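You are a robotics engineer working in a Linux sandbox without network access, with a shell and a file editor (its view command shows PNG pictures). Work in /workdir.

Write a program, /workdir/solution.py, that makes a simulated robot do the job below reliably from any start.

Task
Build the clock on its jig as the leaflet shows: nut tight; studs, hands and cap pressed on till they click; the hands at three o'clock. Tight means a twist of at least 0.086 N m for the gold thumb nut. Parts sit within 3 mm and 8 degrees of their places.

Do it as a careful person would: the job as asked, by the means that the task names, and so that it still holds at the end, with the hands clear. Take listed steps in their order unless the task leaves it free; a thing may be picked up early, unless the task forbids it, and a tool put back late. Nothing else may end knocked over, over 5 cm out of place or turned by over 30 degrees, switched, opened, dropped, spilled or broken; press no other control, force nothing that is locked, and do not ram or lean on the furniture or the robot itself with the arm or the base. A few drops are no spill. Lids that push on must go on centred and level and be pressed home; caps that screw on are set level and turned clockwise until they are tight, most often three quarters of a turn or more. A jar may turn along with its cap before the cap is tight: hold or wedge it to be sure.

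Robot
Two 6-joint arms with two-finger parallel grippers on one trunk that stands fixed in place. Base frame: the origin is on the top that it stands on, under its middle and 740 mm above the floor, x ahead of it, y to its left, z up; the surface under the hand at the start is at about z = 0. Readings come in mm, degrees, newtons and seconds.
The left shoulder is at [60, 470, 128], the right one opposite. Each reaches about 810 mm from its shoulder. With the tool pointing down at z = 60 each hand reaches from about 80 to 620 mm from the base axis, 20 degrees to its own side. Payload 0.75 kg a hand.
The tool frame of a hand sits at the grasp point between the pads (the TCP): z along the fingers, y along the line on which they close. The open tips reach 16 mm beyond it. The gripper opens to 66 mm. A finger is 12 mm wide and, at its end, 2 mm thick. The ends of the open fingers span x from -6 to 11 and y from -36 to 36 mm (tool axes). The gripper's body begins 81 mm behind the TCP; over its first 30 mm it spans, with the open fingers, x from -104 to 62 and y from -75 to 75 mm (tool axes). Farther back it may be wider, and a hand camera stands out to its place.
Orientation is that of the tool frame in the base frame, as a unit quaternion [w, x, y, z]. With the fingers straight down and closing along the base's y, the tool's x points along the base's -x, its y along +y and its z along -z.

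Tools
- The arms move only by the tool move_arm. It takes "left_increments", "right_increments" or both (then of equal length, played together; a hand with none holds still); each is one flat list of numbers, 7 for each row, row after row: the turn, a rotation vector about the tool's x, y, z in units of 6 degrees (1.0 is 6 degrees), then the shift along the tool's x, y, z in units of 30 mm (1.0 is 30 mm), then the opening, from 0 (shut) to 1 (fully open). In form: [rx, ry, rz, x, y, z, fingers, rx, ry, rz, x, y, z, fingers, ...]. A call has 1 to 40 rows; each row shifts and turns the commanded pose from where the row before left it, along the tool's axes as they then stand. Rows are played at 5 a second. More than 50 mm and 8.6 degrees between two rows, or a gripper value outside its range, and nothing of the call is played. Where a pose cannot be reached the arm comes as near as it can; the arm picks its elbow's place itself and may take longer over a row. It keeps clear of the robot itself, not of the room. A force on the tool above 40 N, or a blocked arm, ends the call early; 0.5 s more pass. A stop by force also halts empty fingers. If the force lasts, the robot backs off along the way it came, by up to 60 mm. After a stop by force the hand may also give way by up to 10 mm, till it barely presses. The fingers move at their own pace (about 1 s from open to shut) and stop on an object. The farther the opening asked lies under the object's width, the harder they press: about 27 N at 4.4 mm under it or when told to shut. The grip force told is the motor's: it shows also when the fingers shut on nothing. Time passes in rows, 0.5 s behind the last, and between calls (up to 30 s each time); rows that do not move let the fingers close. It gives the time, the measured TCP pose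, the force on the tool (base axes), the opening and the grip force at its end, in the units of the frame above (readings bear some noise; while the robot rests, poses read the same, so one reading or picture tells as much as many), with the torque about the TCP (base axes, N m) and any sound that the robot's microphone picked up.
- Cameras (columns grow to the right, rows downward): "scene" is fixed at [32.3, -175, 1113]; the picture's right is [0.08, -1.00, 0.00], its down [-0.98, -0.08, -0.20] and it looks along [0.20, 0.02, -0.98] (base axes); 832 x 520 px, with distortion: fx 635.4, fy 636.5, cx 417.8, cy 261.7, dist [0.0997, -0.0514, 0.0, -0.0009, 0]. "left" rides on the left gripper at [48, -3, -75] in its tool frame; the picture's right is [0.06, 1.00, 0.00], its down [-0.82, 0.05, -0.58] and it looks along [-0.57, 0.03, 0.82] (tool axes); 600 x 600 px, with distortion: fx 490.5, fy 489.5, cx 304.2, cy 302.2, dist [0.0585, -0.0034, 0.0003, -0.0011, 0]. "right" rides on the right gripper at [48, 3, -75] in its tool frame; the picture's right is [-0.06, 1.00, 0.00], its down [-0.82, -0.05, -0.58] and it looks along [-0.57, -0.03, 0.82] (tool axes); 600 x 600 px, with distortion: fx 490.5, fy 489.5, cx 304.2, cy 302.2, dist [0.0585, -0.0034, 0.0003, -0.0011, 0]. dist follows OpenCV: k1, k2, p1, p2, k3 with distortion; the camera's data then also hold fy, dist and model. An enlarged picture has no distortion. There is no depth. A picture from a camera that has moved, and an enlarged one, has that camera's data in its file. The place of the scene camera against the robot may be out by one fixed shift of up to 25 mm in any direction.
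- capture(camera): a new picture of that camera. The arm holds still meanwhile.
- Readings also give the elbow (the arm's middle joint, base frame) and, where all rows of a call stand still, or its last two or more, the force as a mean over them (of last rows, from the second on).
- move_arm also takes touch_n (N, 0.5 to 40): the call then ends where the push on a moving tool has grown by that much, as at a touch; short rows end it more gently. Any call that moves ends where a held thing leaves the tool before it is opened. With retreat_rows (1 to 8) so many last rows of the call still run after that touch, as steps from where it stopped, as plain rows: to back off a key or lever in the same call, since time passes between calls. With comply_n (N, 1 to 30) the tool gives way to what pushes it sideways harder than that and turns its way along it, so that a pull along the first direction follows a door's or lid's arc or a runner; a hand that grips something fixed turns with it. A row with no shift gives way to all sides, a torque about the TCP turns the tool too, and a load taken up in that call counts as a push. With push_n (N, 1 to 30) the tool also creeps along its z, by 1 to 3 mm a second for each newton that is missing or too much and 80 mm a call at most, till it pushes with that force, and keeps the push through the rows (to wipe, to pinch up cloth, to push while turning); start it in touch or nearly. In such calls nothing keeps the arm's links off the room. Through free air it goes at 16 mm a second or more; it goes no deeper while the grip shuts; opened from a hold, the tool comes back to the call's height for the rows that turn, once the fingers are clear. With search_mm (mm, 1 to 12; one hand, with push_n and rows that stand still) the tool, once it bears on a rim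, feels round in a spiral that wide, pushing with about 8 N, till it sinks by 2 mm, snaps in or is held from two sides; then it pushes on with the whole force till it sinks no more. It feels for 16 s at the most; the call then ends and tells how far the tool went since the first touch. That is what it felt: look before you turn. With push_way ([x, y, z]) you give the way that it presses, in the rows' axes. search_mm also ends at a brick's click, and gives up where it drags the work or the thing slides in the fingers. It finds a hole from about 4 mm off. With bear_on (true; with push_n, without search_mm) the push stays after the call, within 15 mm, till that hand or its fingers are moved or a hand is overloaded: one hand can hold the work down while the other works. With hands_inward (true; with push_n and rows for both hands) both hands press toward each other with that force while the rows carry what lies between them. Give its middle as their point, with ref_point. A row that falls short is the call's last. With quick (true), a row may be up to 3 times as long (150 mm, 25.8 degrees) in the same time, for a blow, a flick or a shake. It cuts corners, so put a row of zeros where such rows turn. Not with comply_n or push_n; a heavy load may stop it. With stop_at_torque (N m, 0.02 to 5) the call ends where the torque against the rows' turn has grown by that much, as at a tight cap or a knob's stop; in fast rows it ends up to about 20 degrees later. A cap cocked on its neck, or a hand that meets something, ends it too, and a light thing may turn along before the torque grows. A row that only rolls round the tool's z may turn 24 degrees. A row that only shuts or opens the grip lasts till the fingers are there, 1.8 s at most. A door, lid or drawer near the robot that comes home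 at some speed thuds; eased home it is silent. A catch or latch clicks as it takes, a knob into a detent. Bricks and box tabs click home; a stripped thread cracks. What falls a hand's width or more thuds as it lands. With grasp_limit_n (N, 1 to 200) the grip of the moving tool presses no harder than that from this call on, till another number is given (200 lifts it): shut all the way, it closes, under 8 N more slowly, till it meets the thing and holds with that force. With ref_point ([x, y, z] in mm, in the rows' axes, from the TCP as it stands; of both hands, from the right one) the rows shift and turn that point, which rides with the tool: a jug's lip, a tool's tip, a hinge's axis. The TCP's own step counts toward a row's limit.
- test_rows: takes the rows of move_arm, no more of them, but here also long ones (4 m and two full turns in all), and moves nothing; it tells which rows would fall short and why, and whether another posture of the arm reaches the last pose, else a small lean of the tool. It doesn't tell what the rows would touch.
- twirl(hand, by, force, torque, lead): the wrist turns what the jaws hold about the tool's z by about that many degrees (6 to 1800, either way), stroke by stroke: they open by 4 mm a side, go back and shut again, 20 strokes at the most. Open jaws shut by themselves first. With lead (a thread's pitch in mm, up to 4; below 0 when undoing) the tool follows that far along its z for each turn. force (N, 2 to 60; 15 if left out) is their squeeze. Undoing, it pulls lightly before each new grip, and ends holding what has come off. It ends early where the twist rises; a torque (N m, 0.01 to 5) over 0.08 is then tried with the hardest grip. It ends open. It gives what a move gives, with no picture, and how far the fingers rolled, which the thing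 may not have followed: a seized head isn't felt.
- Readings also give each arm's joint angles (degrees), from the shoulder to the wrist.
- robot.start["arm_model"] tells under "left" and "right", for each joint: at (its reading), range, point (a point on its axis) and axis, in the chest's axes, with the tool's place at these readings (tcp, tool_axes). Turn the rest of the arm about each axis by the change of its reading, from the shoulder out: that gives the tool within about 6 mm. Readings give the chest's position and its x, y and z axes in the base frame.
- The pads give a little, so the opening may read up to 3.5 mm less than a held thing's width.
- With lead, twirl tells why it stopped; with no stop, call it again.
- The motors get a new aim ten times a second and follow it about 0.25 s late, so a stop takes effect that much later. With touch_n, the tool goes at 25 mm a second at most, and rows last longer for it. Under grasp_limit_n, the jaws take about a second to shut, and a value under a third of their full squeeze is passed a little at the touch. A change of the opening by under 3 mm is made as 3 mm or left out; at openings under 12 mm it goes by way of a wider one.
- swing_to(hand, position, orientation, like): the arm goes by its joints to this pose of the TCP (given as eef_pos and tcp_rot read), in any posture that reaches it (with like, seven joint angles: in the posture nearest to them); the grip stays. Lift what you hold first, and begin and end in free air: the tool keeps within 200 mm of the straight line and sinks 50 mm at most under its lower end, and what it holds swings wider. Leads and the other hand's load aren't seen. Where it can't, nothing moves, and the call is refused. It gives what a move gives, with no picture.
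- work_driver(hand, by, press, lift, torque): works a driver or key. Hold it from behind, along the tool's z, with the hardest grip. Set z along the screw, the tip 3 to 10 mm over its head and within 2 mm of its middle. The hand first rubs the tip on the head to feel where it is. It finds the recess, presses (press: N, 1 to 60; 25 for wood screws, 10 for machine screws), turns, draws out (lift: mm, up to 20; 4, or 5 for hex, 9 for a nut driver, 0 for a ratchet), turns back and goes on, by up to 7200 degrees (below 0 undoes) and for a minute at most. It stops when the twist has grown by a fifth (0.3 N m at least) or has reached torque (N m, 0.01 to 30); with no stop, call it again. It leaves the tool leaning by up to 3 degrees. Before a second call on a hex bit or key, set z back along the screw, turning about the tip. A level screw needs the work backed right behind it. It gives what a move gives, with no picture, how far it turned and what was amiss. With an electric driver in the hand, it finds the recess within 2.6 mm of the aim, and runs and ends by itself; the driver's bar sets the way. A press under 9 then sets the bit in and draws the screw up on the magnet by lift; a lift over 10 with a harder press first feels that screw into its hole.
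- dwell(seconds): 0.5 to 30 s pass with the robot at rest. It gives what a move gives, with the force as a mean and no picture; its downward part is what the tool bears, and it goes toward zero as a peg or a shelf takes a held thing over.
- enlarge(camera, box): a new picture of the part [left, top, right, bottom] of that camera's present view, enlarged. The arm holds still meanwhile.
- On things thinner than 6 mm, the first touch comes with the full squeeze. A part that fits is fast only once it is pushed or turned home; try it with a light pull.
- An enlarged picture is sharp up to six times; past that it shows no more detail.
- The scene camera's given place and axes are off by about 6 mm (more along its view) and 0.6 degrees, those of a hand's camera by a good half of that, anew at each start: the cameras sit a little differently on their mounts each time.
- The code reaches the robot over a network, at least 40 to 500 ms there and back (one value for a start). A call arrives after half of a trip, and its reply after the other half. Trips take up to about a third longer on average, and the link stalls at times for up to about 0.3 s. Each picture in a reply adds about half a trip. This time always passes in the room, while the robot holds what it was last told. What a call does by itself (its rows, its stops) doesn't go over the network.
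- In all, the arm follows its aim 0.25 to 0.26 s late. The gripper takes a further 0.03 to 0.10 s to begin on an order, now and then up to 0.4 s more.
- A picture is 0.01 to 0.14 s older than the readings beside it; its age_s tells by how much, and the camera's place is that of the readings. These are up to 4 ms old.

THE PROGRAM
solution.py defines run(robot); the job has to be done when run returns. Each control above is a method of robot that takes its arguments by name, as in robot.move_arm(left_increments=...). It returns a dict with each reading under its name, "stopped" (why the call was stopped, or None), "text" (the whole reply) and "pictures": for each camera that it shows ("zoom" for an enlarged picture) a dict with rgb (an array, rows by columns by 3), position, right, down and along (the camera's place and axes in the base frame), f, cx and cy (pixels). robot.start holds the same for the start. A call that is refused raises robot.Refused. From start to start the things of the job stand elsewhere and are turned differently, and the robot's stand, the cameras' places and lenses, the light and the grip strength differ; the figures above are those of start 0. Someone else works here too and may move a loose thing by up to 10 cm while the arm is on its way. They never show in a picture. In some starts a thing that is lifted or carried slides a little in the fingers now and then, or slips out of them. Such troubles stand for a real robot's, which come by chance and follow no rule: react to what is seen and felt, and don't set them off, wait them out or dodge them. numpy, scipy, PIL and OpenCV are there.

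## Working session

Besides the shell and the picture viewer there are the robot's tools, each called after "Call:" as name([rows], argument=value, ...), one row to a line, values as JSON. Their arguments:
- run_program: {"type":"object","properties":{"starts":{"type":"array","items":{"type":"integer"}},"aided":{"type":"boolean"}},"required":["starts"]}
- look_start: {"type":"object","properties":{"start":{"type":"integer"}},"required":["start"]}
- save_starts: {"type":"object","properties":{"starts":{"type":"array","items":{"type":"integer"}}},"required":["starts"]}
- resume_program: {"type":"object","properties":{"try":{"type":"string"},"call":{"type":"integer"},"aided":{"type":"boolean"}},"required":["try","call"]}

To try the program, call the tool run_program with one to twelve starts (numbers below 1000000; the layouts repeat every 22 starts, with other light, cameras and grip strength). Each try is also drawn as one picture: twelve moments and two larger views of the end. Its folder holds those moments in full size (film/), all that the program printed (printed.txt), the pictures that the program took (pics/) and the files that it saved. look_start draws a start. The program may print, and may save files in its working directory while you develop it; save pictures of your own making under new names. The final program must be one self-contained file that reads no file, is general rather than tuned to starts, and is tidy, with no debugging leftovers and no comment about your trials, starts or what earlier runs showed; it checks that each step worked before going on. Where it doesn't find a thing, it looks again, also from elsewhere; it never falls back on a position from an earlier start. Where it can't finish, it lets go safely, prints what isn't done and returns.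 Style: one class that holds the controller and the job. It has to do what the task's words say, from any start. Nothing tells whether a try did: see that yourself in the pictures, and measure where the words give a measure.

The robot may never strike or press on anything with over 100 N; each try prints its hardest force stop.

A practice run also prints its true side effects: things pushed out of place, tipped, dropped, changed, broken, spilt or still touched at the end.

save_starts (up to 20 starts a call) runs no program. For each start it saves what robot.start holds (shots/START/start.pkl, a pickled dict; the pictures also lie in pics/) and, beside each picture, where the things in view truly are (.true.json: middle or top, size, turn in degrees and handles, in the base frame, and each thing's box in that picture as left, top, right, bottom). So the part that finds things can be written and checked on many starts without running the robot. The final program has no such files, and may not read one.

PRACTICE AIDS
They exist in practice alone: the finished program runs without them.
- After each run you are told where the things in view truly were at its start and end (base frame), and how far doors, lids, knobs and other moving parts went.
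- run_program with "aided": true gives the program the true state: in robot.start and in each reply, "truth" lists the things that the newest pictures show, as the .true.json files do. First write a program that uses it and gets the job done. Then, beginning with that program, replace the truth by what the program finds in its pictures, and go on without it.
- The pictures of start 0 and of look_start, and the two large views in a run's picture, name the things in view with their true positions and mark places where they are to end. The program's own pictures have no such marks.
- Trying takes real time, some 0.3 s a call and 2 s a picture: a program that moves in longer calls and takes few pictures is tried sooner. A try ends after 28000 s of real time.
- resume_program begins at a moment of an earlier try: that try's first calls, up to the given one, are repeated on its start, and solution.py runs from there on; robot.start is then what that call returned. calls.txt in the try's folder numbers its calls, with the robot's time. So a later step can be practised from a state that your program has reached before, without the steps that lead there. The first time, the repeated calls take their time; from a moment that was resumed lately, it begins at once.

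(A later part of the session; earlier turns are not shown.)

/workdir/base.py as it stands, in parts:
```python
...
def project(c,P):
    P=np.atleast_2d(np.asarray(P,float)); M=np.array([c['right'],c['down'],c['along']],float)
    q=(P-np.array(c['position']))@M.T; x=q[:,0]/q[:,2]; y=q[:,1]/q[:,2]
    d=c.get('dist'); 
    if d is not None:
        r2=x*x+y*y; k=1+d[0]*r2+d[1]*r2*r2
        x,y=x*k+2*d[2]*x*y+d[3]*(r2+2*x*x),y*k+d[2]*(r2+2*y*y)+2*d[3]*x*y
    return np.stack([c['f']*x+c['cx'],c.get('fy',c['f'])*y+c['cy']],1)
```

Call:
run_program(starts=[1,8,13], aided=true)

```text
start 1: the program ran to its end; ended at 70 s after 89 calls; force stops 0; side effects: none; picture: runs/007_start1/film.png
truly, at the start (base frame, mm): clock movement middle [426.0, 31.0, 30.0], turned -1.0 degrees; poured dial middle [265.0, 35.0, 43.0], turned -68.0 degrees; rubber washer middle [353.0, -338.0, 22.0], turned 93.0 degrees; steel washer middle [356.0, -392.0, 21.0], turned 93.0 degrees; gold thumb nut middle [358.0, -444.0, 16.0], turned 93.0 degrees; gold stud middle [261.0, -486.0, 14.0], turned 93.0 degrees; gold stud middle [305.0, -436.0, 14.0], turned 93.0 degrees; gold stud middle [211.0, -392.0, 14.0], turned 93.0 degrees; gold stud middle [213.0, -440.0, 14.0], turned 93.0 degrees; pearl stud middle [209.0, -344.0, 14.0], turned 93.0 degrees; pearl stud middle [257.0, -390.0, 14.0], turned 93.0 degrees; pearl stud middle [215.0, -488.0, 14.0], turned 93.0 degrees; pearl stud middle [300.0, -340.0, 14.0], turned 93.0 degrees; pearl stud middle [259.0, -438.0, 14.0], turned 93.0 degrees; pearl stud middle [307.0, -484.0, 14.0], turned 93.0 degrees; pearl stud middle [303.0, -388.0, 14.0], turned 93.0 degrees
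truly, at the end (base frame, mm): clock movement middle [426.0, 31.0, 30.0], turned -1.0 degrees; poured dial middle [265.0, 35.0, 43.0], turned -68.0 degrees; rubber washer middle [353.0, -338.0, 22.0], turned 93.0 degrees; steel washer middle [356.0, -392.0, 21.0], turned 93.0 degrees; gold thumb nut middle [358.0, -444.0, 16.0], turned 93.0 degrees; gold stud middle [305.0, -436.0, 14.0], turned 93.0 degrees; gold stud middle [211.0, -392.0, 14.0], turned 93.0 degrees; gold stud middle [213.0, -440.0, 14.0], turned 93.0 degrees; pearl stud middle [209.0, -344.0, 14.0], turned 93.0 degrees; pearl stud middle [257.0, -390.0, 14.0], turned 93.0 degrees; pearl stud middle [215.0, -488.0, 14.0], turned 93.0 degrees; pearl stud middle [300.0, -340.0, 14.0], turned 93.0 degrees; pearl stud middle [259.0, -438.0, 14.0], turned 93.0 degrees; pearl stud middle [307.0, -484.0, 14.0], turned 93.0 degrees; pearl stud middle [303.0, -388.0, 14.0], turned 93.0 degrees; pearl stud middle [254.0, -342.0, 14.0], turned 93.0 degrees

start 8: the program ran to its end; ended at 69 s after 89 calls; force stops 0; side effects: none; picture: runs/007_start8/film.png
truly, at the start (base frame, mm): clock movement middle [407.0, 14.0, 30.0], turned -19.0 degrees; poured dial middle [190.0, 42.0, 43.0], turned -72.0 degrees; rubber washer middle [351.0, -325.0, 22.0], turned 92.0 degrees; steel washer middle [353.0, -379.0, 21.0], turned 92.0 degrees; gold thumb nut middle [355.0, -431.0, 16.0], turned 92.0 degrees; gold stud middle [257.0, -473.0, 14.0], turned 92.0 degrees; gold stud middle [301.0, -423.0, 14.0], turned 92.0 degrees; gold stud middle [208.0, -379.0, 14.0], turned 92.0 degrees; gold stud middle [209.0, -426.0, 14.0], turned 92.0 degrees; pearl stud middle [206.0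, -331.0, 14.0], turned 92.0 degrees; pearl stud middle [254.0, -377.0, 14.0], turned 92.0 degrees; pearl stud middle [211.0, -474.0, 14.0], turned 92.0 degrees; pearl stud middle [298.0, -327.0, 14.0], turned 92.0 degrees; pearl stud middle [255.0, -425.0, 14.0], turned 92.0 degrees; pearl stud middle [303.0, -471.0, 14.0], turned 92.0 degrees; pearl stud middle [300.0, -375.0, 14.0], turned 92.0 degrees
truly, at the end (base frame, mm): clock movement middle [407.0, 14.0, 30.0], turned -19.0 degrees; poured dial middle [190.0, 42.0, 43.0], turned -72.0 degrees; rubber washer middle [351.0, -325.0, 22.0], turned 92.0 degrees; steel washer middle [353.0, -379.0, 21.0], turned 92.0 degrees; gold thumb nut middle [355.0, -431.0, 16.0], turned 92.0 degrees; gold stud middle [257.0, -473.0, 14.0], turned 92.0 degrees; gold stud middle [301.0, -423.0, 14.0], turned 92.0 degrees; gold stud middle [208.0, -379.0, 14.0], turned 92.0 degrees; gold stud middle [209.0, -426.0, 14.0], turned 92.0 degrees; pearl stud middle [206.0, -331.0, 14.0], turned 92.0 degrees; pearl stud middle [254.0, -377.0, 14.0], turned 92.0 degrees; pearl stud middle [211.0, -474.0, 14.0], turned 92.0 degrees; pearl stud middle [298.0, -327.0, 14.0], turned 92.0 degrees; pearl stud middle [255.0, -425.0, 14.0], turned 92.0 degrees; pearl stud middle [303.0, -471.0, 14.0], turned 92.0 degrees; pearl stud middle [300.0, -375.0, 14.0], turned 92.0 degrees

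start 13: the program ran to its end; ended at 75 s after 89 calls; force stops 0; side effects: none; picture: runs/007_start13/film.png
truly, at the start (base frame, mm): clock movement middle [495.0, 90.0, 30.0], turned -10.0 degrees; poured dial middle [202.0, -60.0, 43.0], turned -36.0 degrees; rubber washer middle [420.0, -335.0, 22.0], turned 89.0 degrees; steel washer middle [418.0, -389.0, 21.0], turned 89.0 degrees; gold thumb nut middle [417.0, -441.0, 16.0], turned 89.0 degrees; gold stud middle [317.0, -477.0, 14.0], turned 89.0 degrees; gold stud middle [364.0, -430.0, 14.0], turned 89.0 degrees; gold stud middle [274.0, -380.0, 14.0], turned 89.0 degrees; gold stud middle [272.0, -428.0, 14.0], turned 89.0 degrees; pearl stud middle [275.0, -332.0, 14.0], turned 89.0 degrees; pearl stud middle [320.0, -381.0, 14.0], turned 89.0 degrees; pearl stud middle [271.0, -476.0, 14.0], turned 89.0 degrees; pearl stud middle [367.0, -334.0, 14.0], turned 89.0 degrees; pearl stud middle [318.0, -429.0, 14.0], turned 89.0 degrees; pearl stud middle [363.0, -478.0, 14.0], turned 89.0 degrees; pearl stud middle [366.0, -382.0, 14.0], turned 89.0 degrees
truly, at the end (base frame, mm): clock movement middle [495.0, 90.0, 30.0], turned -10.0 degrees; poured dial middle [202.0, -60.0, 43.0], turned -36.0 degrees; rubber washer middle [420.0, -335.0, 22.0], turned 89.0 degrees; steel washer middle [418.0, -389.0, 21.0], turned 89.0 degrees; gold thumb nut middle [417.0, -441.0, 16.0], turned 89.0 degrees; gold stud middle [317.0, -477.0, 14.0], turned 89.0 degrees; gold stud middle [364.0, -430.0, 14.0], turned 89.0 degrees; gold stud middle [274.0, -380.0, 14.0], turned 89.0 degrees; gold stud middle [272.0, -428.0, 14.0], turned 89.0 degrees; pearl stud middle [275.0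, -332.0, 14.0], turned 89.0 degrees; pearl stud middle [320.0, -381.0, 14.0], turned 89.0 degrees; pearl stud middle [271.0, -476.0, 14.0], turned 89.0 degrees; pearl stud middle [367.0, -334.0, 14.0], turned 89.0 degrees; pearl stud middle [318.0, -429.0, 14.0], turned 89.0 degrees; pearl stud middle [363.0, -478.0, 14.0], turned 89.0 degrees; pearl stud middle [366.0, -382.0, 14.0], turned 89.0 degrees
```

```bash
cd /workdir; ls runs; grep -h -v "None \[\]" runs/00[789]*/out.txt | grep -v "^pic" | cut -c1-400
```

```text
003_start1
004_start1
005_start1
006_start1
007_start1
007_start13
007_start8
```

```bash
cd /workdir; cat > dev.py <<'E'
import pickle,glob,json,numpy as np,cv2
from PIL import Image
np.set_printoptions(suppress=True,linewidth=200,precision=2)
def load(run):
    L=pickle.load(open(f'runs/{run}/log.pkl','rb'))
    F=[f for f in sorted(glob.glob(f'runs/{run}/pics/*.png'),key=lambda f:int(f.split('/')[-1].split('_')[0])) if '/000_' not in f]
    assert len(F)==len(L),(len(F),len(L))
    for l,f in zip(L,F): l['file']=f; l['pic']['rgb']=np.array(Image.open(f).convert('RGB'))
    return L
def sheet(ims,cols,w,out='v/a.png',labels=None):
    ims=[cv2.resize(np.ascontiguousarray(i),(w,int(i.shape[0]*w/i.shape[1])),interpolation=cv2.INTER_AREA if i.shape[1]>w else cv2.INTER_CUBIC) for i in ims]
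    h=max(i.shape[0] for i in ims); W=np.zeros((h*((len(ims)+cols-1)//cols),w*cols,3),np.uint8)
    for k,i in enumerate(ims):
        if i.ndim==2: i=np.dstack([i]*3)
        if labels: cv2.putText(i,str(labels[k]),(3,14),0,.45,(255,255,0))
        W[k//cols*h:k//cols*h+i.shape[0],k%cols*w:k%cols*w+w]=i
    Image.fromarray(W).save(out)
def bright(im,g=.6): return (255*(im/255.)**g).astype(np.uint8)
E
python3 -c "
from dev import *
L=load('007_start1')
print([(i,l['tag']) for i,l in enumerate(L) if l['tag']!='step'])
seen={}
for r in ('007_start1','007_start8','007_start13'):
  for l in load(r):
    for t in l['truth'] or []:
        if 'hand' in t['name'] or 'cap' in t['name']: seen[r,t['name']]=t
for k,v in seen.items(): print(k,v)
sheet([bright(L[i]['pic']['rgb'],.8)[::-1,::-1] for i in (34,39)]+[bright(L[40]['pic']['rgb'],.8)[::-1,::-1]]+[bright(L[i]['pic']['rgb']) for i in (42,43,44)],3,600)
"
```

```text
[(0, 'sdial'), (1, 'smov'), (2, 'sjig'), (3, 'smat'), (4, 'dial'), (5, 'dial'), (6, 'dial'), (7, 'dial'), (8, 'dial'), (9, 'dial'), (10, 'dial'), (11, 'dial'), (12, 'dial'), (13, 'dial'), (32, 'mat'), (33, 'mat'), (34, 'mat'), (35, 'mat'), (36, 'mat'), (37, 'mat'), (38, 'mat'), (39, 'mat'), (40, 'matz'), (41, 'g1.00'), (42, 'g0.70'), (43, 'g0.45'), (44, 'g0.20'), (45, 'g0.00')]
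```

View /workdir/v/a.png

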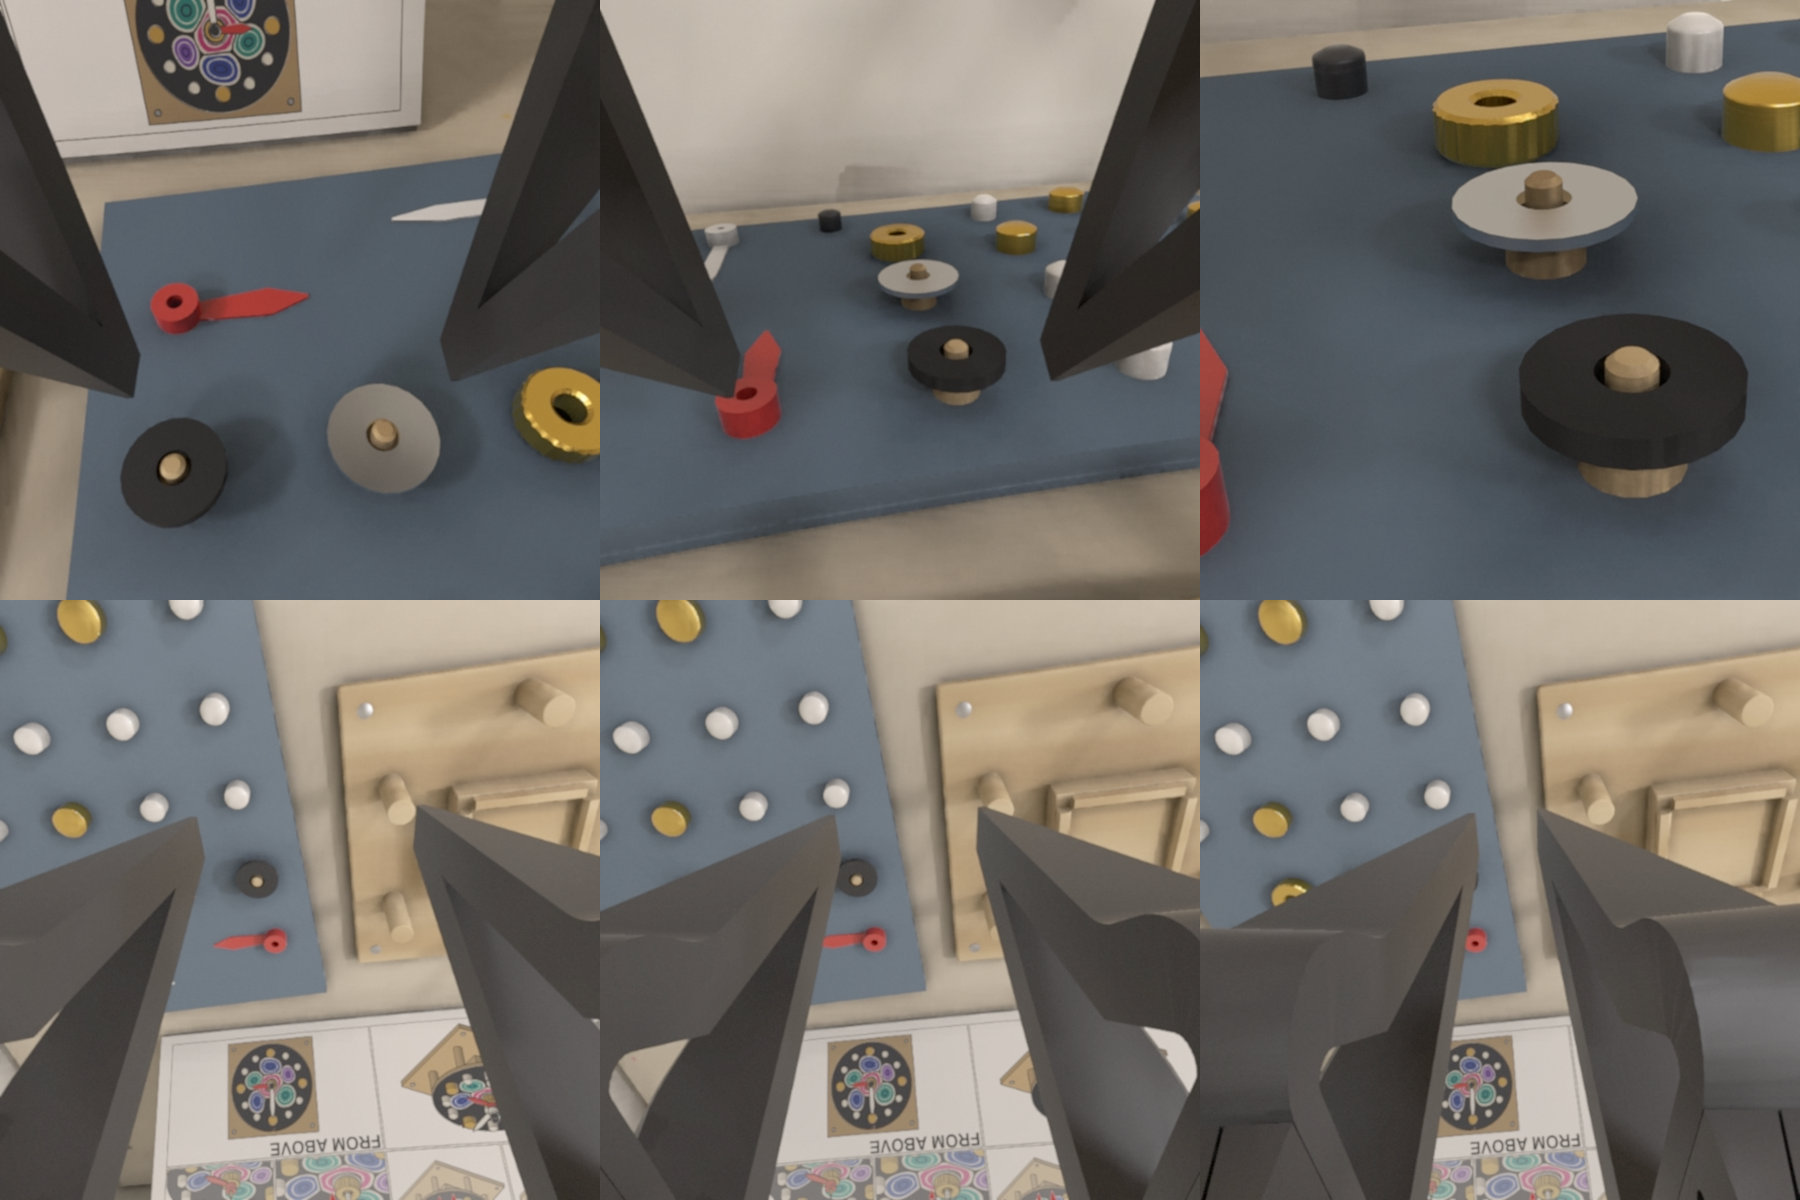

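```bash
cd /workdir; cat > vis.py <<'E'
import numpy as np, cv2
from scipy.spatial.transform import Rotation as Rot
def pose(R=None,p=(0,0,0)):
    T=np.eye(4); T[:3,3]=p
    if R is not None: T[:3,:3]=R
    return T
def rotv(v): return cv2.Rodrigues(np.radians(np.asarray(v,float)))[0]
def rz(d): return rotv([0,0,d])
def ry(d): return rotv([0,d,0])
def rx(d): return rotv([d,0,0])
def rv(R): return np.degrees(Rot.from_matrix(R[:3,:3]).as_rotvec())
def qm(q): return Rot.from_quat([q[1],q[2],q[3],q[0]]).as_matrix()
def twist(x): return pose(rotv(x[3:6]),x[:3])
def untwist(T): return np.r_[T[:3,3],rv(T)]
inv=np.linalg.inv
def ap(T,P): return np.asarray(P,float)@T[:3,:3].T+T[:3,3]
class View:
    def __init__(s,pic):
        s.rgb=pic['rgb']; s.f=np.array([pic['f'],pic.get('fy',pic['f'])]); s.c=np.array([pic['cx'],pic['cy']])
        s.d=np.array(pic.get('dist',np.zeros(5)),float)
        U,_,V=np.linalg.svd(np.array([pic['right'],pic['down'],pic['along']],float).T)
        s.T=pose(U@V,pic['position'])
        s.img=cv2.GaussianBlur(s.rgb.astype(np.float32),(0,0),.8)
    def px(s,q):
        x=q[...,0]/q[...,2]; y=q[...,1]/q[...,2]; d=s.d
        r2=np.minimum(x*x+y*y,1); k=1+d[0]*r2+d[1]*r2*r2
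        return np.stack([x*k+2*d[2]*x*y+d[3]*(r2+2*x*x),y*k+d[2]*(r2+2*y*y)+2*d[3]*x*y],-1)*s.f+s.c
    def proj(s,P,T=None): return s.px(ap(inv(s.T if T is None else T),P))
    def ray(s,u):
        K=np.array([[s.f[0],0,s.c[0]],[0,s.f[1],s.c[1]],[0,0,1]])
        x=cv2.undistortPoints(np.asarray(u,float).reshape(-1,1,2),K,s.d)[:,0]
        return np.c_[x,np.ones(len(x))]
    def sample(s,u,img=None):
        u=u.astype(np.float32)
        return cv2.remap(s.img if img is None else img,u[...,0],u[...,1],cv2.INTER_LINEAR,borderMode=cv2.BORDER_REPLICATE)
    def edges(s,u,n,w,L,thr=2.5):
        step=max(.5,L/12); k=np.arange(-L-2*step,L+2.1*step,step); t=n[:,::-1]*[1,-1]
        pr=sum(s.sample(u[:,None]+n[:,None]*k[None,:,None]+a*t[:,None]) for a in (-1.5,0,1.5))/3
        g=(pr[:,2:]-pr[:,:-2])/(2*step); k=k[1:-1]
        sc=np.where(np.abs(w).sum(1)[:,None]>0,(g*w[:,None]).sum(2),np.sqrt((g*g).mean(2)))
        pk=(sc[:,1:-1]>=sc[:,:-2])&(sc[:,1:-1]>sc[:,2:])
        j=np.argmax(pk*np.sqrt(np.maximum(sc[:,1:-1],0))*np.exp(-.5*(k[1:-1]/L)**2),1)+1; i=np.arange(len(u))
        a,b,c=sc[i,j-1],sc[i,j],sc[i,j+1]
        off=k[j]+step*np.clip(.5*(a-c)/np.minimum(a-2*b+c,-1e-6),-1,1)
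        ok=pk[i,j-1]&(b>thr)&(u>3).all(1)&(u<np.array(s.rgb.shape[1::-1])-4).all(1)
        return off,ok,b
def fit(v,model,x0,sig,Ls=(12,8,5,3,2,2),thr=2.5,mask=None):
    """model(x)->(P,Q,W) camera-frame points, points a little on the 'outer' side, colour weights"""
    x=np.array(x0,float); sig=np.array(sig,float)
    for L in Ls:
        P,Tn,W=model(x); u=v.px(P); t=v.px(P+.05*Tn)-u; t/=np.linalg.norm(t,axis=1)[:,None]+1e-12
        n=t[:,::-1]*[-1,1]
        off,ok,st=v.edges(u,n,W,L,thr)
        if mask is not None: ok&=v.sample(u[None],mask)[0]<.5
        J=np.stack([((v.px(model(x+e*1e-3)[0])-u)*n).sum(1)/1e-3 for e in np.eye(len(x))],1)
        dx=np.zeros(len(x))
        for c in (L,L/2,L/3,L/4):
            r=off-J@dx; w=ok/(1+(r/c)**2)**2
            H=J.T@(J*w[:,None])+np.diag(sig**-2.)
            dx=np.linalg.solve(H,J.T@(w*off)-(x-x0)/sig**2)
        x+=dx
    r=off-J@dx; good=ok&(abs(r)<1)
    return x,dict(u=u,n=n,off=off,ok=ok,good=good,r=r,H=H,rms=np.sqrt(np.mean(r[good]**2)) if good.any() else 9)
def circle(c,r,n,w=(0,0,0),a0=0,a1=360):
    a=np.radians(a0+(a1-a0)*(np.arange(n)+.5)/n); e=np.stack([np.cos(a),np.sin(a),0*a],1)
    return np.c_[np.asarray(c)+r*e,-e[:,1],e[:,0],0*a,np.tile(w,(n,1))]
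def line(a,b,n,w=(0,0,0)):
    a=np.array(a,float); b=np.array(b,float); t=(np.arange(n)+.5)/n
    return np.c_[a+t[:,None]*(b-a),np.tile((b-a)/np.linalg.norm(b-a),(n,1)),np.tile(w,(n,1))]
def place(T,E): return ap(T,E[:,:3]),E[:,3:6]@T[:3,:3].T,E[:,6:9]
def draw(v,info,g=.7,k=1):
    im=(255*(v.rgb/255.)**g).astype(np.uint8)
    if k!=1: im=cv2.resize(im,None,fx=k,fy=k,interpolation=cv2.INTER_CUBIC)
    for u,g_ in zip(info['u'],info['good']):
        if abs(u).max()<5000: cv2.circle(im,tuple((((u+.5)*k-.5)*16).astype(int)),14,(0,255,0) if g_ else (255,0,0),-1,cv2.LINE_AA,4)
    return im
GREY=np.ones(3)/3
E
cat > dialm.py <<'E'
from dev import *; from vis import *
ims=[];O=[]
for r,c,yaw in (('007_start1',(265,35,46),22),('007_start8',(190,42,46),18),('007_start13',(202,-60,46),54)):
    v=View(load(r)[0]['pic']); T0=inv(v.T)@pose(rz(yaw),c)
    x,i=fit(v,lambda x:place(T0@twist(x),circle((0,0,0),88,200,GREY)),np.zeros(6),[20,20,20,.5,.5,.01],(60,40,20,10,5,3,2))
    def m(x):
        E=[circle((0,0,0),88,200,GREY)]+[circle(rz(30*k)@[x[6],0,0],x[7] if k%3==0 else x[8],16,-GREY) for k in range(12)]
        E+=[line((88,x[9],0),(x[10],x[9],0),5),line((88,-x[9],0),(x[10],-x[9],0),5),line((x[10],-x[9],0),(x[10],x[9],0),5),circle((0,0,0),x[11],16)]
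        return place(T0@twist(x),np.vstack(E))
    x,i=fit(v,m,np.r_[x,67,4.3,3,3.5,80,4.5],[20,20,20,1,1,2,3,1,1,1,2,1],(8,6,5,3,2,2,2))
    print(x,i['rms']); ims.append(draw(v,i))
    X,Y=np.meshgrid(np.arange(95,-95.01,-.25),np.arange(95,-95.01,-.25),indexing='ij')
    O.append(v.sample(v.px(ap(T0@twist(x),np.stack([X,Y,0*X],-1))),v.rgb))
np.save('dial_ortho.npy',np.array(O))
sheet(ims+[bright(o,.7) for o in O],3,560)
E
python3 dialm.py
```

```text
[-1.27 18.12  6.69  0.    0.1   0.52 67.05  4.42  3.19  3.34 80.99  4.31] 0.18074706835757892
[-17.1   15.44   9.52   0.15   0.93  -0.03  67.03   4.4    3.19   3.34  80.99   5.41] 0.15354210752426878
[-16.1   -5.04   1.43   0.14   0.4    0.1   67.     4.39   3.15   3.28  80.98   5.44] 0.17630363455340048
```

View /workdir/v/a.png

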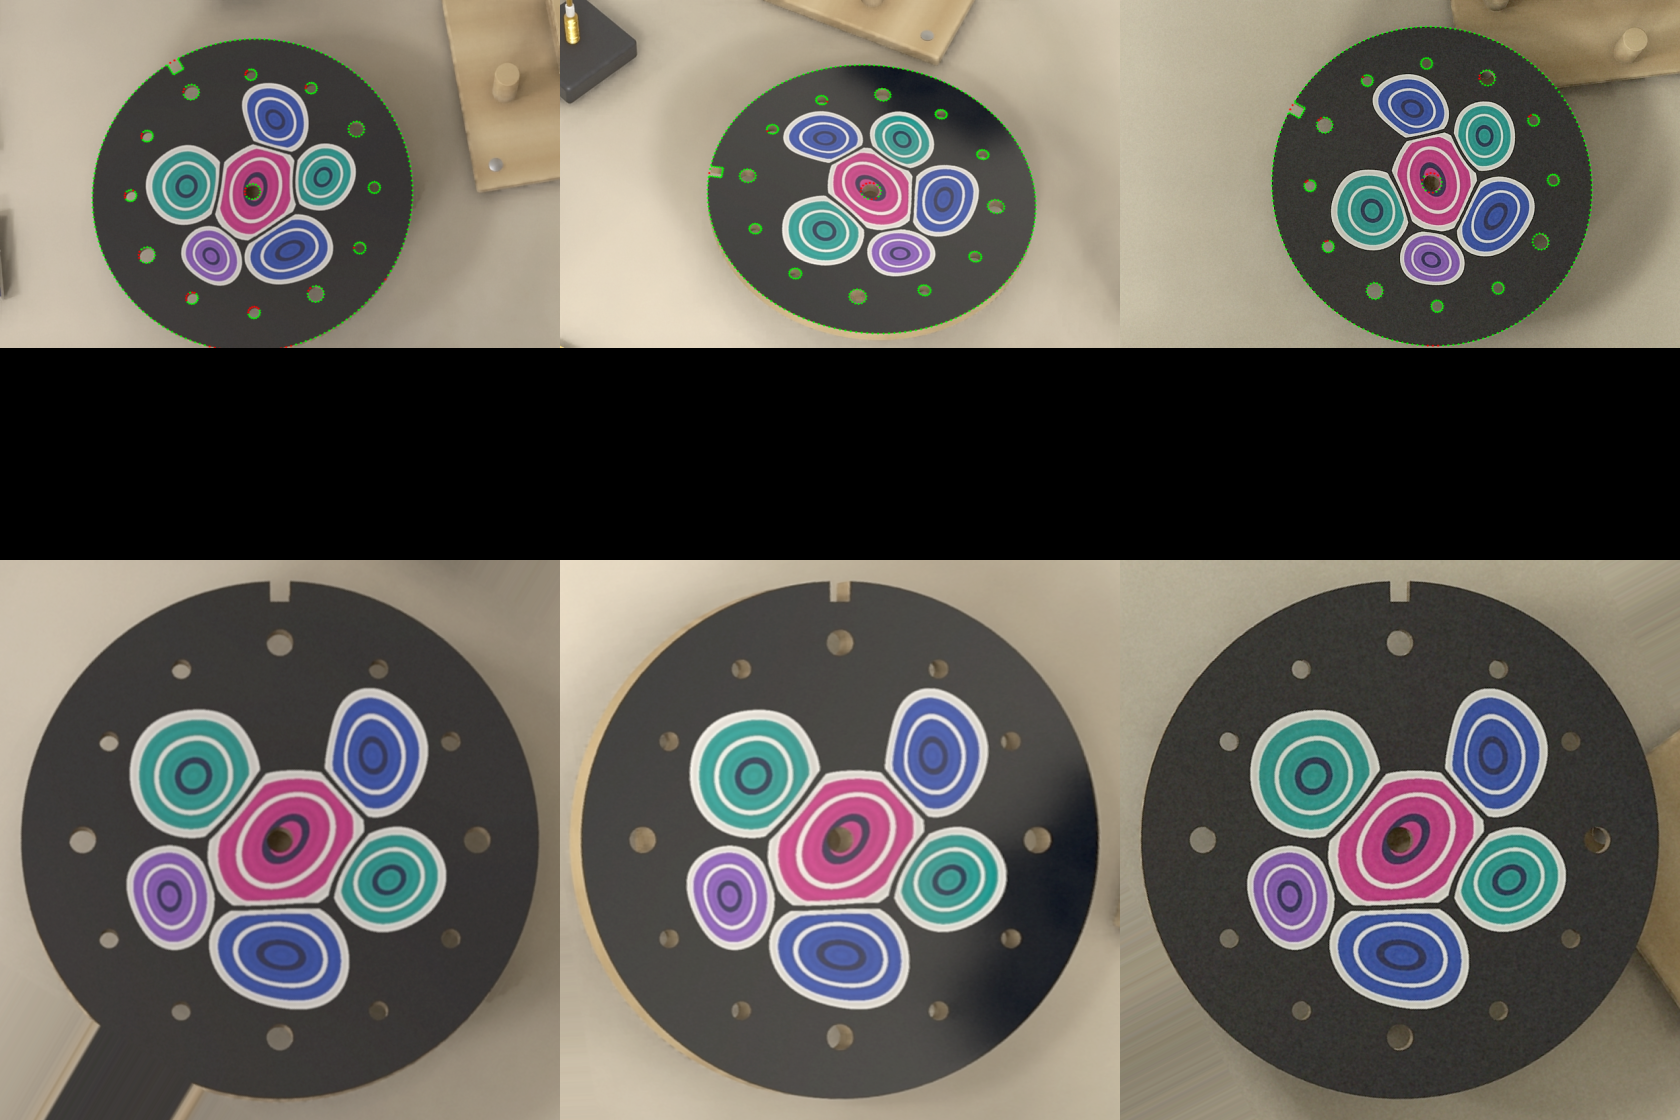

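```bash
cd /workdir; cat > rings.py <<'E'
from dev import *; from vis import *
from scipy.optimize import least_squares
O=np.load('dial_ortho.npy').astype(np.float32); o=O.mean(0); m=o.min(2)
m=cv2.resize(m,None,fx=4,fy=4,interpolation=cv2.INTER_CUBIC)
b=(m>(np.percentile(m[900:2200,900:2200],95)+25)/2).astype(np.uint8)
cs,h=cv2.findContours(b,cv2.RETR_CCOMP,cv2.CHAIN_APPROX_NONE)
for c,hh in zip(cs,h[0]):
    if len(c)<300 or len(c)>1400: continue
    p=95-((c[:,0,::-1]+.5)/4-.5)*.25
    if np.hypot(*p.mean(0))>55: continue
    def f(x):
        q=(p-x[:2])@rz(x[4])[:2,:2]; return (np.hypot(q[:,0]/x[2],q[:,1]/x[3])-1)*np.sqrt(x[2]*x[3])
    e=cv2.fitEllipse(p.astype(np.float32)); s=least_squares(f,[*e[0],e[1][0]/2,e[1][1]/2,e[2]])
    print(s.x,'hole' if hh[3]>=0 else 'outer',s.fun.std().round(3),abs(s.fun).max().round(2))
E
python3 rings.py
```

```text
[-38.95  -0.45  11.08  16.38 170.14] outer 0.222 0.48
[-39.    -0.46   9.7   14.71 170.47] hole 0.173 0.39
[-19.09  37.33   8.89  11.29 101.87] outer 0.172 0.35
[-19.07  37.38   7.67   9.87 101.28] hole 0.139 0.28
[-13.46 -37.18  10.43  12.45  26.48] outer 0.074 0.21
[-13.48 -37.19   9.16  11.03  26.89] hole 0.058 0.15
[-19.12  37.07  12.23  15.32 104.08] hole 0.293 0.63
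[-0.02 -1.99 12.44 16.97 44.31] hole 0.095 0.26
[21.98 29.34 13.02 13.85 47.2 ] outer 0.079 0.2
[21.9  29.34 11.41 12.23 48.29] hole 0.067 0.17
[ 28.88 -32.1   10.45  13.67  92.65] outer 0.227 0.48
[ 28.78 -32.     9.15  12.04  93.3 ] hole 0.179 0.38
```

```bash
cd /workdir; cat >> vis.py <<'E'
def ring(p,scale,n,w):
    def at(a):
        k=scale*(1+(p[5]*np.cos(3*a)+p[6]*np.sin(3*a))/100)
        return np.stack([p[2]*k*np.cos(a),p[3]*k*np.sin(a),0*a],1)@rz(p[4]).T+[p[0],p[1],0]
    a=np.arange(n)*2*np.pi/n; P=at(a); t=at(a+1e-4)-P
    return np.c_[P,t/np.linalg.norm(t,axis=1)[:,None],np.tile(w,(n,1))]
E
cat > rings.py <<'E'
from dev import *; from vis import *
O=np.load('dial_ortho.npy').astype(np.float32); o=O.mean(0).astype(np.uint8)
v=View(dict(rgb=o,f=4000,cx=380,cy=380,position=[0,0,1000],right=[0,-1,0],down=[-1,0,0],along=[0,0,-1]))
for p in [(-39,-.45,10.4,15.5,170),(-19.1,37.35,8.3,10.6,101),(-13.5,-37.2,9.8,11.7,27),(0,-2,13.2,18,44),(21.9,29.3,12.2,13,48),(28.8,-32,9.8,12.9,93)]:
    x,i=fit(v,lambda x:place(inv(v.T),np.vstack([ring(x,1+x[7]/100,60,-GREY),ring(x,1-x[7]/100,60,GREY)])),[*p,0,0,6],[9]*8,(3,3,2,2))
    print(tuple(float(a) for a in x.round(2)),i['rms']/4,i['good'].mean())
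E
python3 rings.py
```

```text
(-38.98, -0.45, 10.44, 15.51, 169.84, -0.96, 1.38, 5.58) 0.12447943115128972 0.975
(-19.08, 37.35, 8.28, 10.56, 101.42, -0.79, -2.11, 6.03) 0.05132761919624134 1.0
(-13.47, -37.18, 9.8, 11.72, 26.44, -0.45, -0.06, 6.0) 0.057871597417388704 1.0
(-0.06, -1.99, 13.35, 17.95, 43.42, 0.21, -0.55, 5.72) 0.08980429304073428 0.95
(21.94, 29.34, 12.2, 13.03, 48.24, -0.03, 0.06, 6.13) 0.07597113979424945 1.0
(28.84, -32.03, 9.76, 12.88, 93.73, -1.15, 1.77, 6.21) 0.11467287818602666 0.975
```

```bash
cd /workdir; cat >> vis.py <<'E'
RINGS=[(-38.98,-0.45,10.44,15.51,169.8,-1.0,1.4),(-19.08,37.35,8.28,10.56,101.4,-0.8,-2.1),(-13.47,-37.18,9.8,11.72,26.4,-0.4,-0.1),(-0.06,-1.99,13.35,17.95,43.4,0.2,-0.5),(21.94,29.34,12.2,13.03,48.2,0,0.1),(28.84,-32.03,9.76,12.88,93.7,-1.1,1.8)]
DIAL=np.vstack([circle((0,0,0),88,120,GREY,3,357)]+[circle(rz(30*k)@[67,0,0],4.4 if k%3==0 else 3.18,10,-GREY) for k in range(12)]+[ring(p,1+.06*s,20,-s*GREY) for p in RINGS for s in (1,-1)])
def search(v,P,Tn,W,R,k=2,mask=None):
    if not hasattr(v,'g'): v.g={}
    if k not in v.g:
        im=cv2.GaussianBlur(v.img,(0,0),.6*k)[::k,::k]
        g=np.concatenate([cv2.Sobel(im,-1,1,0),cv2.Sobel(im,-1,0,1)],2)/8
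        g/=np.sqrt((g*g).sum(2,keepdims=True)/3+16)
        if mask is not None: g*=(mask[::k,::k]<.5)[...,None]
        v.g[k]=g
    r=int(R/k)+1; g=np.pad(v.g[k],((2*r,2*r),(2*r,2*r),(0,0)))
    u=v.px(P); t=v.px(P+.05*Tn)-u; t/=np.linalg.norm(t,axis=1)[:,None]+1e-12; n=t[:,::-1]*[-1,1]
    S=np.zeros((2*r+1,2*r+1),np.float32)
    for (x,y),m,w in zip(np.round(u/k).astype(int)+r,n,W):
        if 0<=x<g.shape[1]-2*r and 0<=y<g.shape[0]-2*r:
            free=not w.any()
            a=g[y:y+2*r+1,x:x+2*r+1]@np.outer(m,GREY if free else w).ravel().astype(np.float32)
            S+=abs(a) if free else a
    y,x=np.unravel_index(S.argmax(),S.shape)
    return (np.array([x,y])-r)*k,S.max()/len(u)
E
cat > err.py <<'E'
from dev import *; from vis import *
import sys
ims=[]; out={}
for r,c,yaw in (('007_start1',(265,35,46),22),('007_start8',(190,42,46),18),('007_start13',(202,-60,46),54)):
    D=pose(rz(yaw),c); print(r); out[r]=[]
    for l in load(r)[4:32]:
        v=View(l['pic']); T=v.T
        best=None
        for dz in (-8,0,8):
          for da in (-4,0,4):
            T0=inv(v.T)@D@pose(rz(da),(0,0,dz)); d,sc=search(v,*place(T0,DIAL),60,3)
            if best is None or sc>best[0]: best=sc,pose(None,[*(d/v.f*T0[2,3]),0])@T0
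        T0=best[1]
        x,i=fit(v,lambda x:place(T0@twist(x),DIAL),np.zeros(6),[5,5,5,3,3,3],(8,6,5,4,3,2,2))
        Tc=D@inv(T0@twist(x)); E=Tc@inv(v.T); p=np.array(l['last']['right_eef_pos'])
        print(l['tag'][0],'%.2f %3d %.2f'%(best[0],i['good'].sum(),i['rms']),ap(E,p)-p,rv(E),l['last']['right_joint angles'])
        out[r].append((l['last'],v.T,Tc))
        if r=='007_start8' and l['tag']=='dial': ims.append(draw(v,i))
pickle.dump(out,open('err.pkl','wb'))
sheet(ims,5,360)
E
python3 err.py
```

```text
007_start1
d 0.52 404 0.35 [-5.02  0.1   5.57] [ 0.85 -0.84 -3.17] [67.9, 45.1, 0.0, 32.0, -0.9, 118.4, -2.0]
d 0.41 353 0.33 [-5.22  0.17  6.  ] [ 1.19 -0.17 -3.49] [67.8, 27.0, 0.0, 71.9, -0.6, 82.5, -2.2]
d 0.14 120 0.49 [ 0.62 -3.66  2.85] [ 1.92 -0.48  2.34] [66.8, 7.5, 0.0, 105.9, 0.8, 48.0, -3.8]
d 0.18 338 0.41 [-9.22  1.37  5.13] [ 1.9   0.93 -3.25] [78.9, 19.7, 0.0, 87.6, -13.2, 64.0, 53.3]
d 0.39 387 0.35 [-8.32  3.34  6.09] [ 1.3   0.51 -3.38] [74.8, 35.7, 0.0, 55.9, -0.9, 88.9, 74.5]
d 0.36 384 0.36 [-6.96  5.61  5.91] [ 1.5   0.61 -3.35] [73.4, 50.4, 0.0, 32.2, -0.8, 98.2, 112.8]
d 0.51 374 0.34 [-6.12  2.16  6.14] [ 0.66  0.06 -3.48] [68.3, 43.6, 0.0, 47.8, 6.7, 96.5, 48.6]
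d 0.31 308 0.35 [-2.18 -1.32  5.99] [ 1.18  0.02 -3.69] [61.3, 24.8, 0.0, 81.5, 6.2, 67.4, -40.7]
d 0.21 316 0.33 [-0.87 -0.42  5.75] [ 1.45 -0.4  -3.44] [61.3, 34.2, 0.0, 58.4, -0.1, 88.0, -68.3]
d 0.47 364 0.32 [-5.65  0.09  5.82] [ 1.16 -0.07 -3.49] [68.6, 31.6, 0.0, 69.7, -0.5, 80.2, 8.4]
s 0.46 361 0.33 [-5.9   0.21  5.86] [ 1.15 -0.03 -3.48] [68.6, 31.6, 0.0, 68.6, -0.5, 80.7, 8.5]
s 0.47 364 0.32 [-5.78  0.04  5.67] [ 1.19 -0.01 -3.46] [68.6, 32.2, 0.0, 66.7, -0.5, 81.6, 8.5]
s 0.54 355 0.33 [-5.61  0.35  5.91] [ 1.18 -0.07 -3.48] [68.6, 32.2, 0.0, 68.1, -0.5, 80.9, 8.5]
s 0.47 364 0.32 [-5.6   0.09  5.82] [ 1.16 -0.08 -3.49] [68.6, 31.6, 0.0, 69.7, -0.5, 80.2, 8.5]
s 0.47 359 0.33 [-5.69  0.49  5.79] [ 1.15 -0.08 -3.48] [68.6, 30.9, 0.0, 71.0, -0.5, 79.7, 8.5]
s 0.51 368 0.32 [-5.65  0.32  5.66] [ 1.17 -0.03 -3.48] [68.6, 30.8, 0.0, 70.0, -0.5, 80.1, 8.5]
s 0.47 369 0.32 [-5.86  0.19  5.69] [ 1.16 -0.01 -3.49] [69.3, 30.8, 0.0, 69.8, -0.5, 80.3, 9.2]
s 0.45 369 0.32 [-5.77  0.12  5.88] [ 1.2   0.01 -3.47] [69.8, 30.8, 0.0, 69.7, -0.5, 80.3, 9.6]
s 0.46 371 0.33 [-5.71  0.27  5.86] [ 1.19 -0.   -3.48] [69.3, 30.8, 0.0, 69.7, -0.5, 80.3, 9.3]
s 0.53 366 0.32 [-5.77  0.34  5.89] [ 1.21 -0.01 -3.47] [68.9, 30.8, 0.0, 69.6, -0.5, 80.3, 8.9]
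s 0.50 365 0.32 [-5.94  0.07  5.69] [ 1.19 -0.04 -3.49] [68.4, 30.8, 0.0, 69.6, -0.5, 80.4, 8.4]
s 0.43 363 0.33 [-5.7   0.08  5.78] [ 1.16 -0.01 -3.5 ] [68.8, 30.8, 0.0, 69.6, -0.5, 80.4, 8.7]
s 0.52 374 0.32 [-5.52  0.1   5.99] [ 1.21 -0.04 -3.46] [68.8, 30.8, 0.0, 68.9, -0.5, 81.4, 8.7]
s 0.52 375 0.32 [-5.69  0.27  5.83] [ 1.17 -0.03 -3.48] [68.8, 30.8, 0.0, 68.3, -0.5, 82.0, 8.7]
s 0.56 373 0.33 [-5.76  0.33  5.84] [ 1.18  0.   -3.45] [68.8, 30.8, 0.0, 68.3, -0.5, 81.5, 8.7]
s 0.51 369 0.32 [-5.95  0.26  5.72] [ 1.2   0.02 -3.47] [68.8, 30.8, 0.0, 68.8, -0.5, 80.8, 8.7]
s 0.51 364 0.33 [-5.69  0.19  5.95] [ 1.22  0.   -3.47] [68.8, 30.8, 0.0, 69.4, -0.6, 80.0, 8.7]
s 0.48 368 0.33 [-5.73  0.13  5.74] [ 1.18 -0.01 -3.47] [68.8, 30.8, 0.0, 69.4, -0.6, 80.5, 8.7]
007_start8
d 0.53 406 0.31 [-7.49  5.45 -2.97] [ 1.77 -0.75 -2.7 ] [75.8, 37.6, 0.0, 45.6, 1.2, 111.8, 6.5]
d 0.39 355 0.33 [-6.85  6.29  0.76] [ 1.74 -0.26 -2.9 ] [76.5, 23.4, 0.0, 78.0, -0.4, 80.0, 6.6]
d 0.17 109 0.46 [ 0.    5.85 -3.16] [ 2.93 -0.26  3.47] [78.8, 4.7, 0.0, 109.8, -4.8, 47.1, 11.5]
d 0.26 351 0.37 [-7.18  5.1  -0.31] [ 2.4   0.49 -2.36] [88.9, 19.3, 0.0, 88.4, -14.9, 65.4, 64.0]
d 0.51 398 0.31 [-4.93  4.55 -1.3 ] [ 1.6  -0.29 -2.45] [83.2, 33.6, 0.0, 59.5, -1.1, 87.1, 82.7]
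d 0.46 385 0.32 [-4.78  2.88 -0.75] [ 1.5   0.08 -2.63] [81.1, 45.9, 0.0, 40.7, -0.9, 94.1, 120.5]
d 0.47 361 0.31 [-4.62  5.57 -1.48] [ 1.39 -0.53 -3.04] [76.2, 38.9, 0.0, 56.3, 7.4, 91.9, 56.5]
d 0.23 332 0.33 [-6.57  5.87  1.11] [ 1.97 -0.1  -3.31] [70.5, 20.1, 0.0, 88.8, 4.7, 63.8, -31.2]
d 0.20 332 0.31 [-8.17  5.03 -0.55] [ 2.47 -0.08 -2.82] [69.7, 28.1, 0.0, 68.6, -0.4, 83.3, -60.2]
d 0.41 354 0.33 [-6.23  6.21 -0.52] [ 1.98 -0.31 -2.65] [77.4, 27.9, 0.0, 75.1, -0.7, 77.9, 17.5]
s 0.44 349 0.32 [-6.4   5.93 -1.18] [ 1.93 -0.33 -2.88] [77.4, 27.9, 0.0, 74.3, -0.8, 78.2, 17.6]
s 0.43 334 0.32 [-6.31  5.98 -0.56] [ 1.96 -0.31 -2.88] [77.4, 28.5, 0.0, 72.9, -0.8, 78.7, 17.6]
s 0.50 349 0.32 [-6.36  6.43  0.09] [ 2.04 -0.35 -2.9 ] [77.4, 28.5, 0.0, 74.1, -0.8, 78.3, 17.6]
s 0.44 353 0.32 [-6.31  6.15 -0.48] [ 1.97 -0.34 -2.88] [77.4, 28.2, 0.0, 75.1, -0.8, 77.8, 17.6]
s 0.46 363 0.33 [-6.18  6.38 -0.01] [ 1.97 -0.36 -2.88] [77.4, 27.3, 0.0, 76.5, -0.8, 77.3, 17.7]
s 0.47 360 0.32 [-6.47  5.84 -0.89] [ 1.95 -0.29 -2.89] [77.5, 27.3, 0.0, 75.6, -0.8, 77.6, 17.7]
s 0.46 353 0.32 [-5.89  5.98 -0.77] [ 1.99 -0.27 -2.93] [78.1, 27.3, 0.0, 75.0, -0.8, 77.9, 18.3]
s 0.43 338 0.32 [-6.31  6.14 -0.73] [ 1.98 -0.27 -2.86] [78.6, 27.4, 0.0, 74.7, -0.8, 78.0, 18.8]
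s 0.41 345 0.31 [-7.41  6.37 -0.6 ] [ 1.96 -0.27 -2.79] [78.1, 27.4, 0.0, 74.7, -0.8, 78.0, 18.4]
s 0.47 355 0.33 [-6.75  6.31 -0.67] [ 1.98 -0.29 -2.86] [77.6, 27.4, 0.0, 74.6, -0.8, 78.0, 17.9]
s 0.43 355 0.32 [-6.34  6.52 -0.43] [ 2.01 -0.32 -2.86] [77.2, 27.5, 0.0, 74.9, -0.8, 78.0, 17.5]
s 0.46 355 0.33 [-6.05  6.01 -0.6 ] [ 1.97 -0.31 -2.93] [77.7, 27.4, 0.0, 75.0, -0.8, 77.9, 17.8]
s 0.42 366 0.31 [-6.35  6.24 -0.71] [ 1.99 -0.35 -2.86] [77.7, 27.4, 0.0, 74.6, -0.8, 78.8, 17.9]
s 0.42 364 0.32 [-6.36  6.01 -1.59] [ 1.96 -0.33 -2.84] [77.7, 27.4, 0.0, 74.1, -0.8, 79.5, 17.9]
s 0.47 354 0.31 [-6.41  5.97 -0.42] [ 1.96 -0.3  -2.86] [77.7, 27.4, 0.0, 73.9, -0.8, 78.9, 17.9]
s 0.46 350 0.32 [-6.21  6.82  0.86] [ 2.05 -0.31 -2.88] [77.7, 27.4, 0.0, 74.3, -0.8, 78.3, 17.9]
s 0.46 352 0.32 [-6.3   6.14 -0.49] [ 1.99 -0.28 -2.91] [77.7, 27.4, 0.0, 74.8, -0.8, 77.6, 17.9]
s 0.42 355 0.32 [-6.32  6.32 -0.61] [ 2.05 -0.31 -2.89] [77.7, 27.4, 0.0, 74.8, -0.8, 78.1, 17.9]
007_start13
d 0.48 388 0.23 [-7.84 -2.16  4.66] [-0.26  0.27 -0.51] [71.1, 15.1, 0.0, 82.3, -0.2, 97.8, 1.6]
d 0.33 346 0.24 [-7.71 -3.2   2.66] [-0.2   0.28 -0.51] [71.1, 5.5, 0.0, 103.0, -0.6, 72.7, 1.3]
d 0.16 309 0.32 [-7.89 -3.48  0.13] [-0.24  0.26 -0.49] [71.4, -12.9, 0.0, 129.2, -1.8, 44.5, 2.4]
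d 0.22 119 0.41 [ 0.61 -3.73  1.08] [-0.4   1.09  5.29] [86.6, 1.4, 0.0, 113.5, -15.8, 58.1, 63.8]
d 0.41 400 0.23 [-7.46  6.47  1.99] [-0.1   0.16 -0.47] [79.9, 13.1, 0.0, 92.2, -1.4, 75.3, 79.8]
d 0.40 398 0.24 [-2.42  9.74  1.86] [-0.07  0.08 -0.46] [77.7, 21.6, 0.0, 82.6, -1.0, 76.7, 117.5]
d 0.52 387 0.25 [-8.08  4.01  3.3 ] [-0.09  0.29 -0.46] [71.5, 18.4, 0.0, 89.4, 6.7, 79.4, 50.0]
d 0.19  90 0.39 [-2.16 -2.25  0.16] [-0.3  -1.06  5.19] [63.0, 3.9, 0.0, 111.1, 6.3, 58.0, -40.1]
d 0.21 317 0.25 [ 0.14 -7.15  2.61] [-0.33  0.25 -0.49] [62.8, 10.5, 0.0, 95.6, -0.2, 73.9, -66.9]
d 0.38 347 0.26 [-8.26 -1.78  2.42] [-0.2   0.27 -0.47] [72.2, 10.1, 0.0, 102.2, -0.7, 68.7, 12.5]
s 0.36 354 0.25 [-8.24 -2.    2.51] [-0.2   0.28 -0.51] [72.2, 10.1, 0.0, 101.4, -0.7, 68.8, 12.5]
s 0.36 354 0.26 [-8.21 -2.01  2.66] [-0.2   0.27 -0.5 ] [72.3, 10.6, 0.0, 100.5, -0.7, 69.1, 12.5]
s 0.35 356 0.25 [-8.3  -1.85  2.4 ] [-0.2   0.29 -0.51] [72.2, 10.6, 0.0, 101.1, -0.7, 69.0, 12.5]
s 0.37 351 0.26 [-8.24 -1.91  2.53] [-0.21  0.28 -0.48] [72.3, 10.0, 0.0, 102.1, -0.7, 68.8, 12.5]
s 0.36 346 0.25 [-8.19 -2.04  2.34] [-0.19  0.27 -0.51] [72.3, 9.4, 0.0, 103.0, -0.7, 68.5, 12.6]
s 0.36 353 0.26 [-8.27 -1.99  2.36] [-0.2   0.28 -0.48] [72.4, 9.3, 0.0, 102.6, -0.7, 68.5, 12.7]
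s 0.36 365 0.25 [-8.09 -2.18  2.39] [-0.21  0.3  -0.51] [73.1, 9.3, 0.0, 102.2, -0.7, 68.7, 13.3]
s 0.37 361 0.25 [-8.16 -1.78  2.36] [-0.2   0.28 -0.51] [73.7, 9.3, 0.0, 102.1, -0.7, 68.7, 13.9]
s 0.40 358 0.25 [-8.19 -2.04  2.29] [-0.19  0.31 -0.49] [73.0, 9.4, 0.0, 102.1, -0.7, 68.7, 13.4]
s 0.37 353 0.25 [-8.36 -1.94  2.45] [-0.18  0.29 -0.49] [72.5, 9.4, 0.0, 102.1, -0.7, 68.7, 12.9]
s 0.36 357 0.26 [-8.24 -2.05  2.27] [-0.2   0.29 -0.49] [71.9, 9.4, 0.0, 102.1, -0.7, 68.7, 12.3]
s 0.34 356 0.25 [-8.16 -1.93  2.49] [-0.2   0.3  -0.49] [72.4, 9.4, 0.0, 102.1, -0.7, 68.7, 12.6]
s 0.35 352 0.26 [-8.39 -1.84  2.62] [-0.19  0.29 -0.49] [72.5, 9.4, 0.0, 101.9, -0.7, 69.5, 12.8]
s 0.36 357 0.25 [-8.31 -1.95  2.65] [-0.2   0.28 -0.5 ] [72.6, 9.4, 0.0, 101.3, -0.7, 70.3, 12.8]
s 0.34 358 0.25 [-8.18 -2.    2.53] [-0.19  0.29 -0.5 ] [72.6, 9.4, 0.0, 101.2, -0.7, 69.6, 12.9]
s 0.37 362 0.25 [-8.11 -2.03  2.36] [-0.19  0.3  -0.51] [72.6, 9.4, 0.0, 101.5, -0.8, 68.9, 12.9]
s 0.38 360 0.25 [-8.19 -2.02  2.3 ] [-0.2   0.29 -0.5 ] [72.6, 9.5, 0.0, 102.0, -0.8, 68.1, 12.9]
s 0.38 355 0.25 [-8.16 -1.9   2.39] [-0.18  0.31 -0.5 ] [72.6, 9.5, 0.0, 102.0, -0.8, 68.9, 12.9]
```

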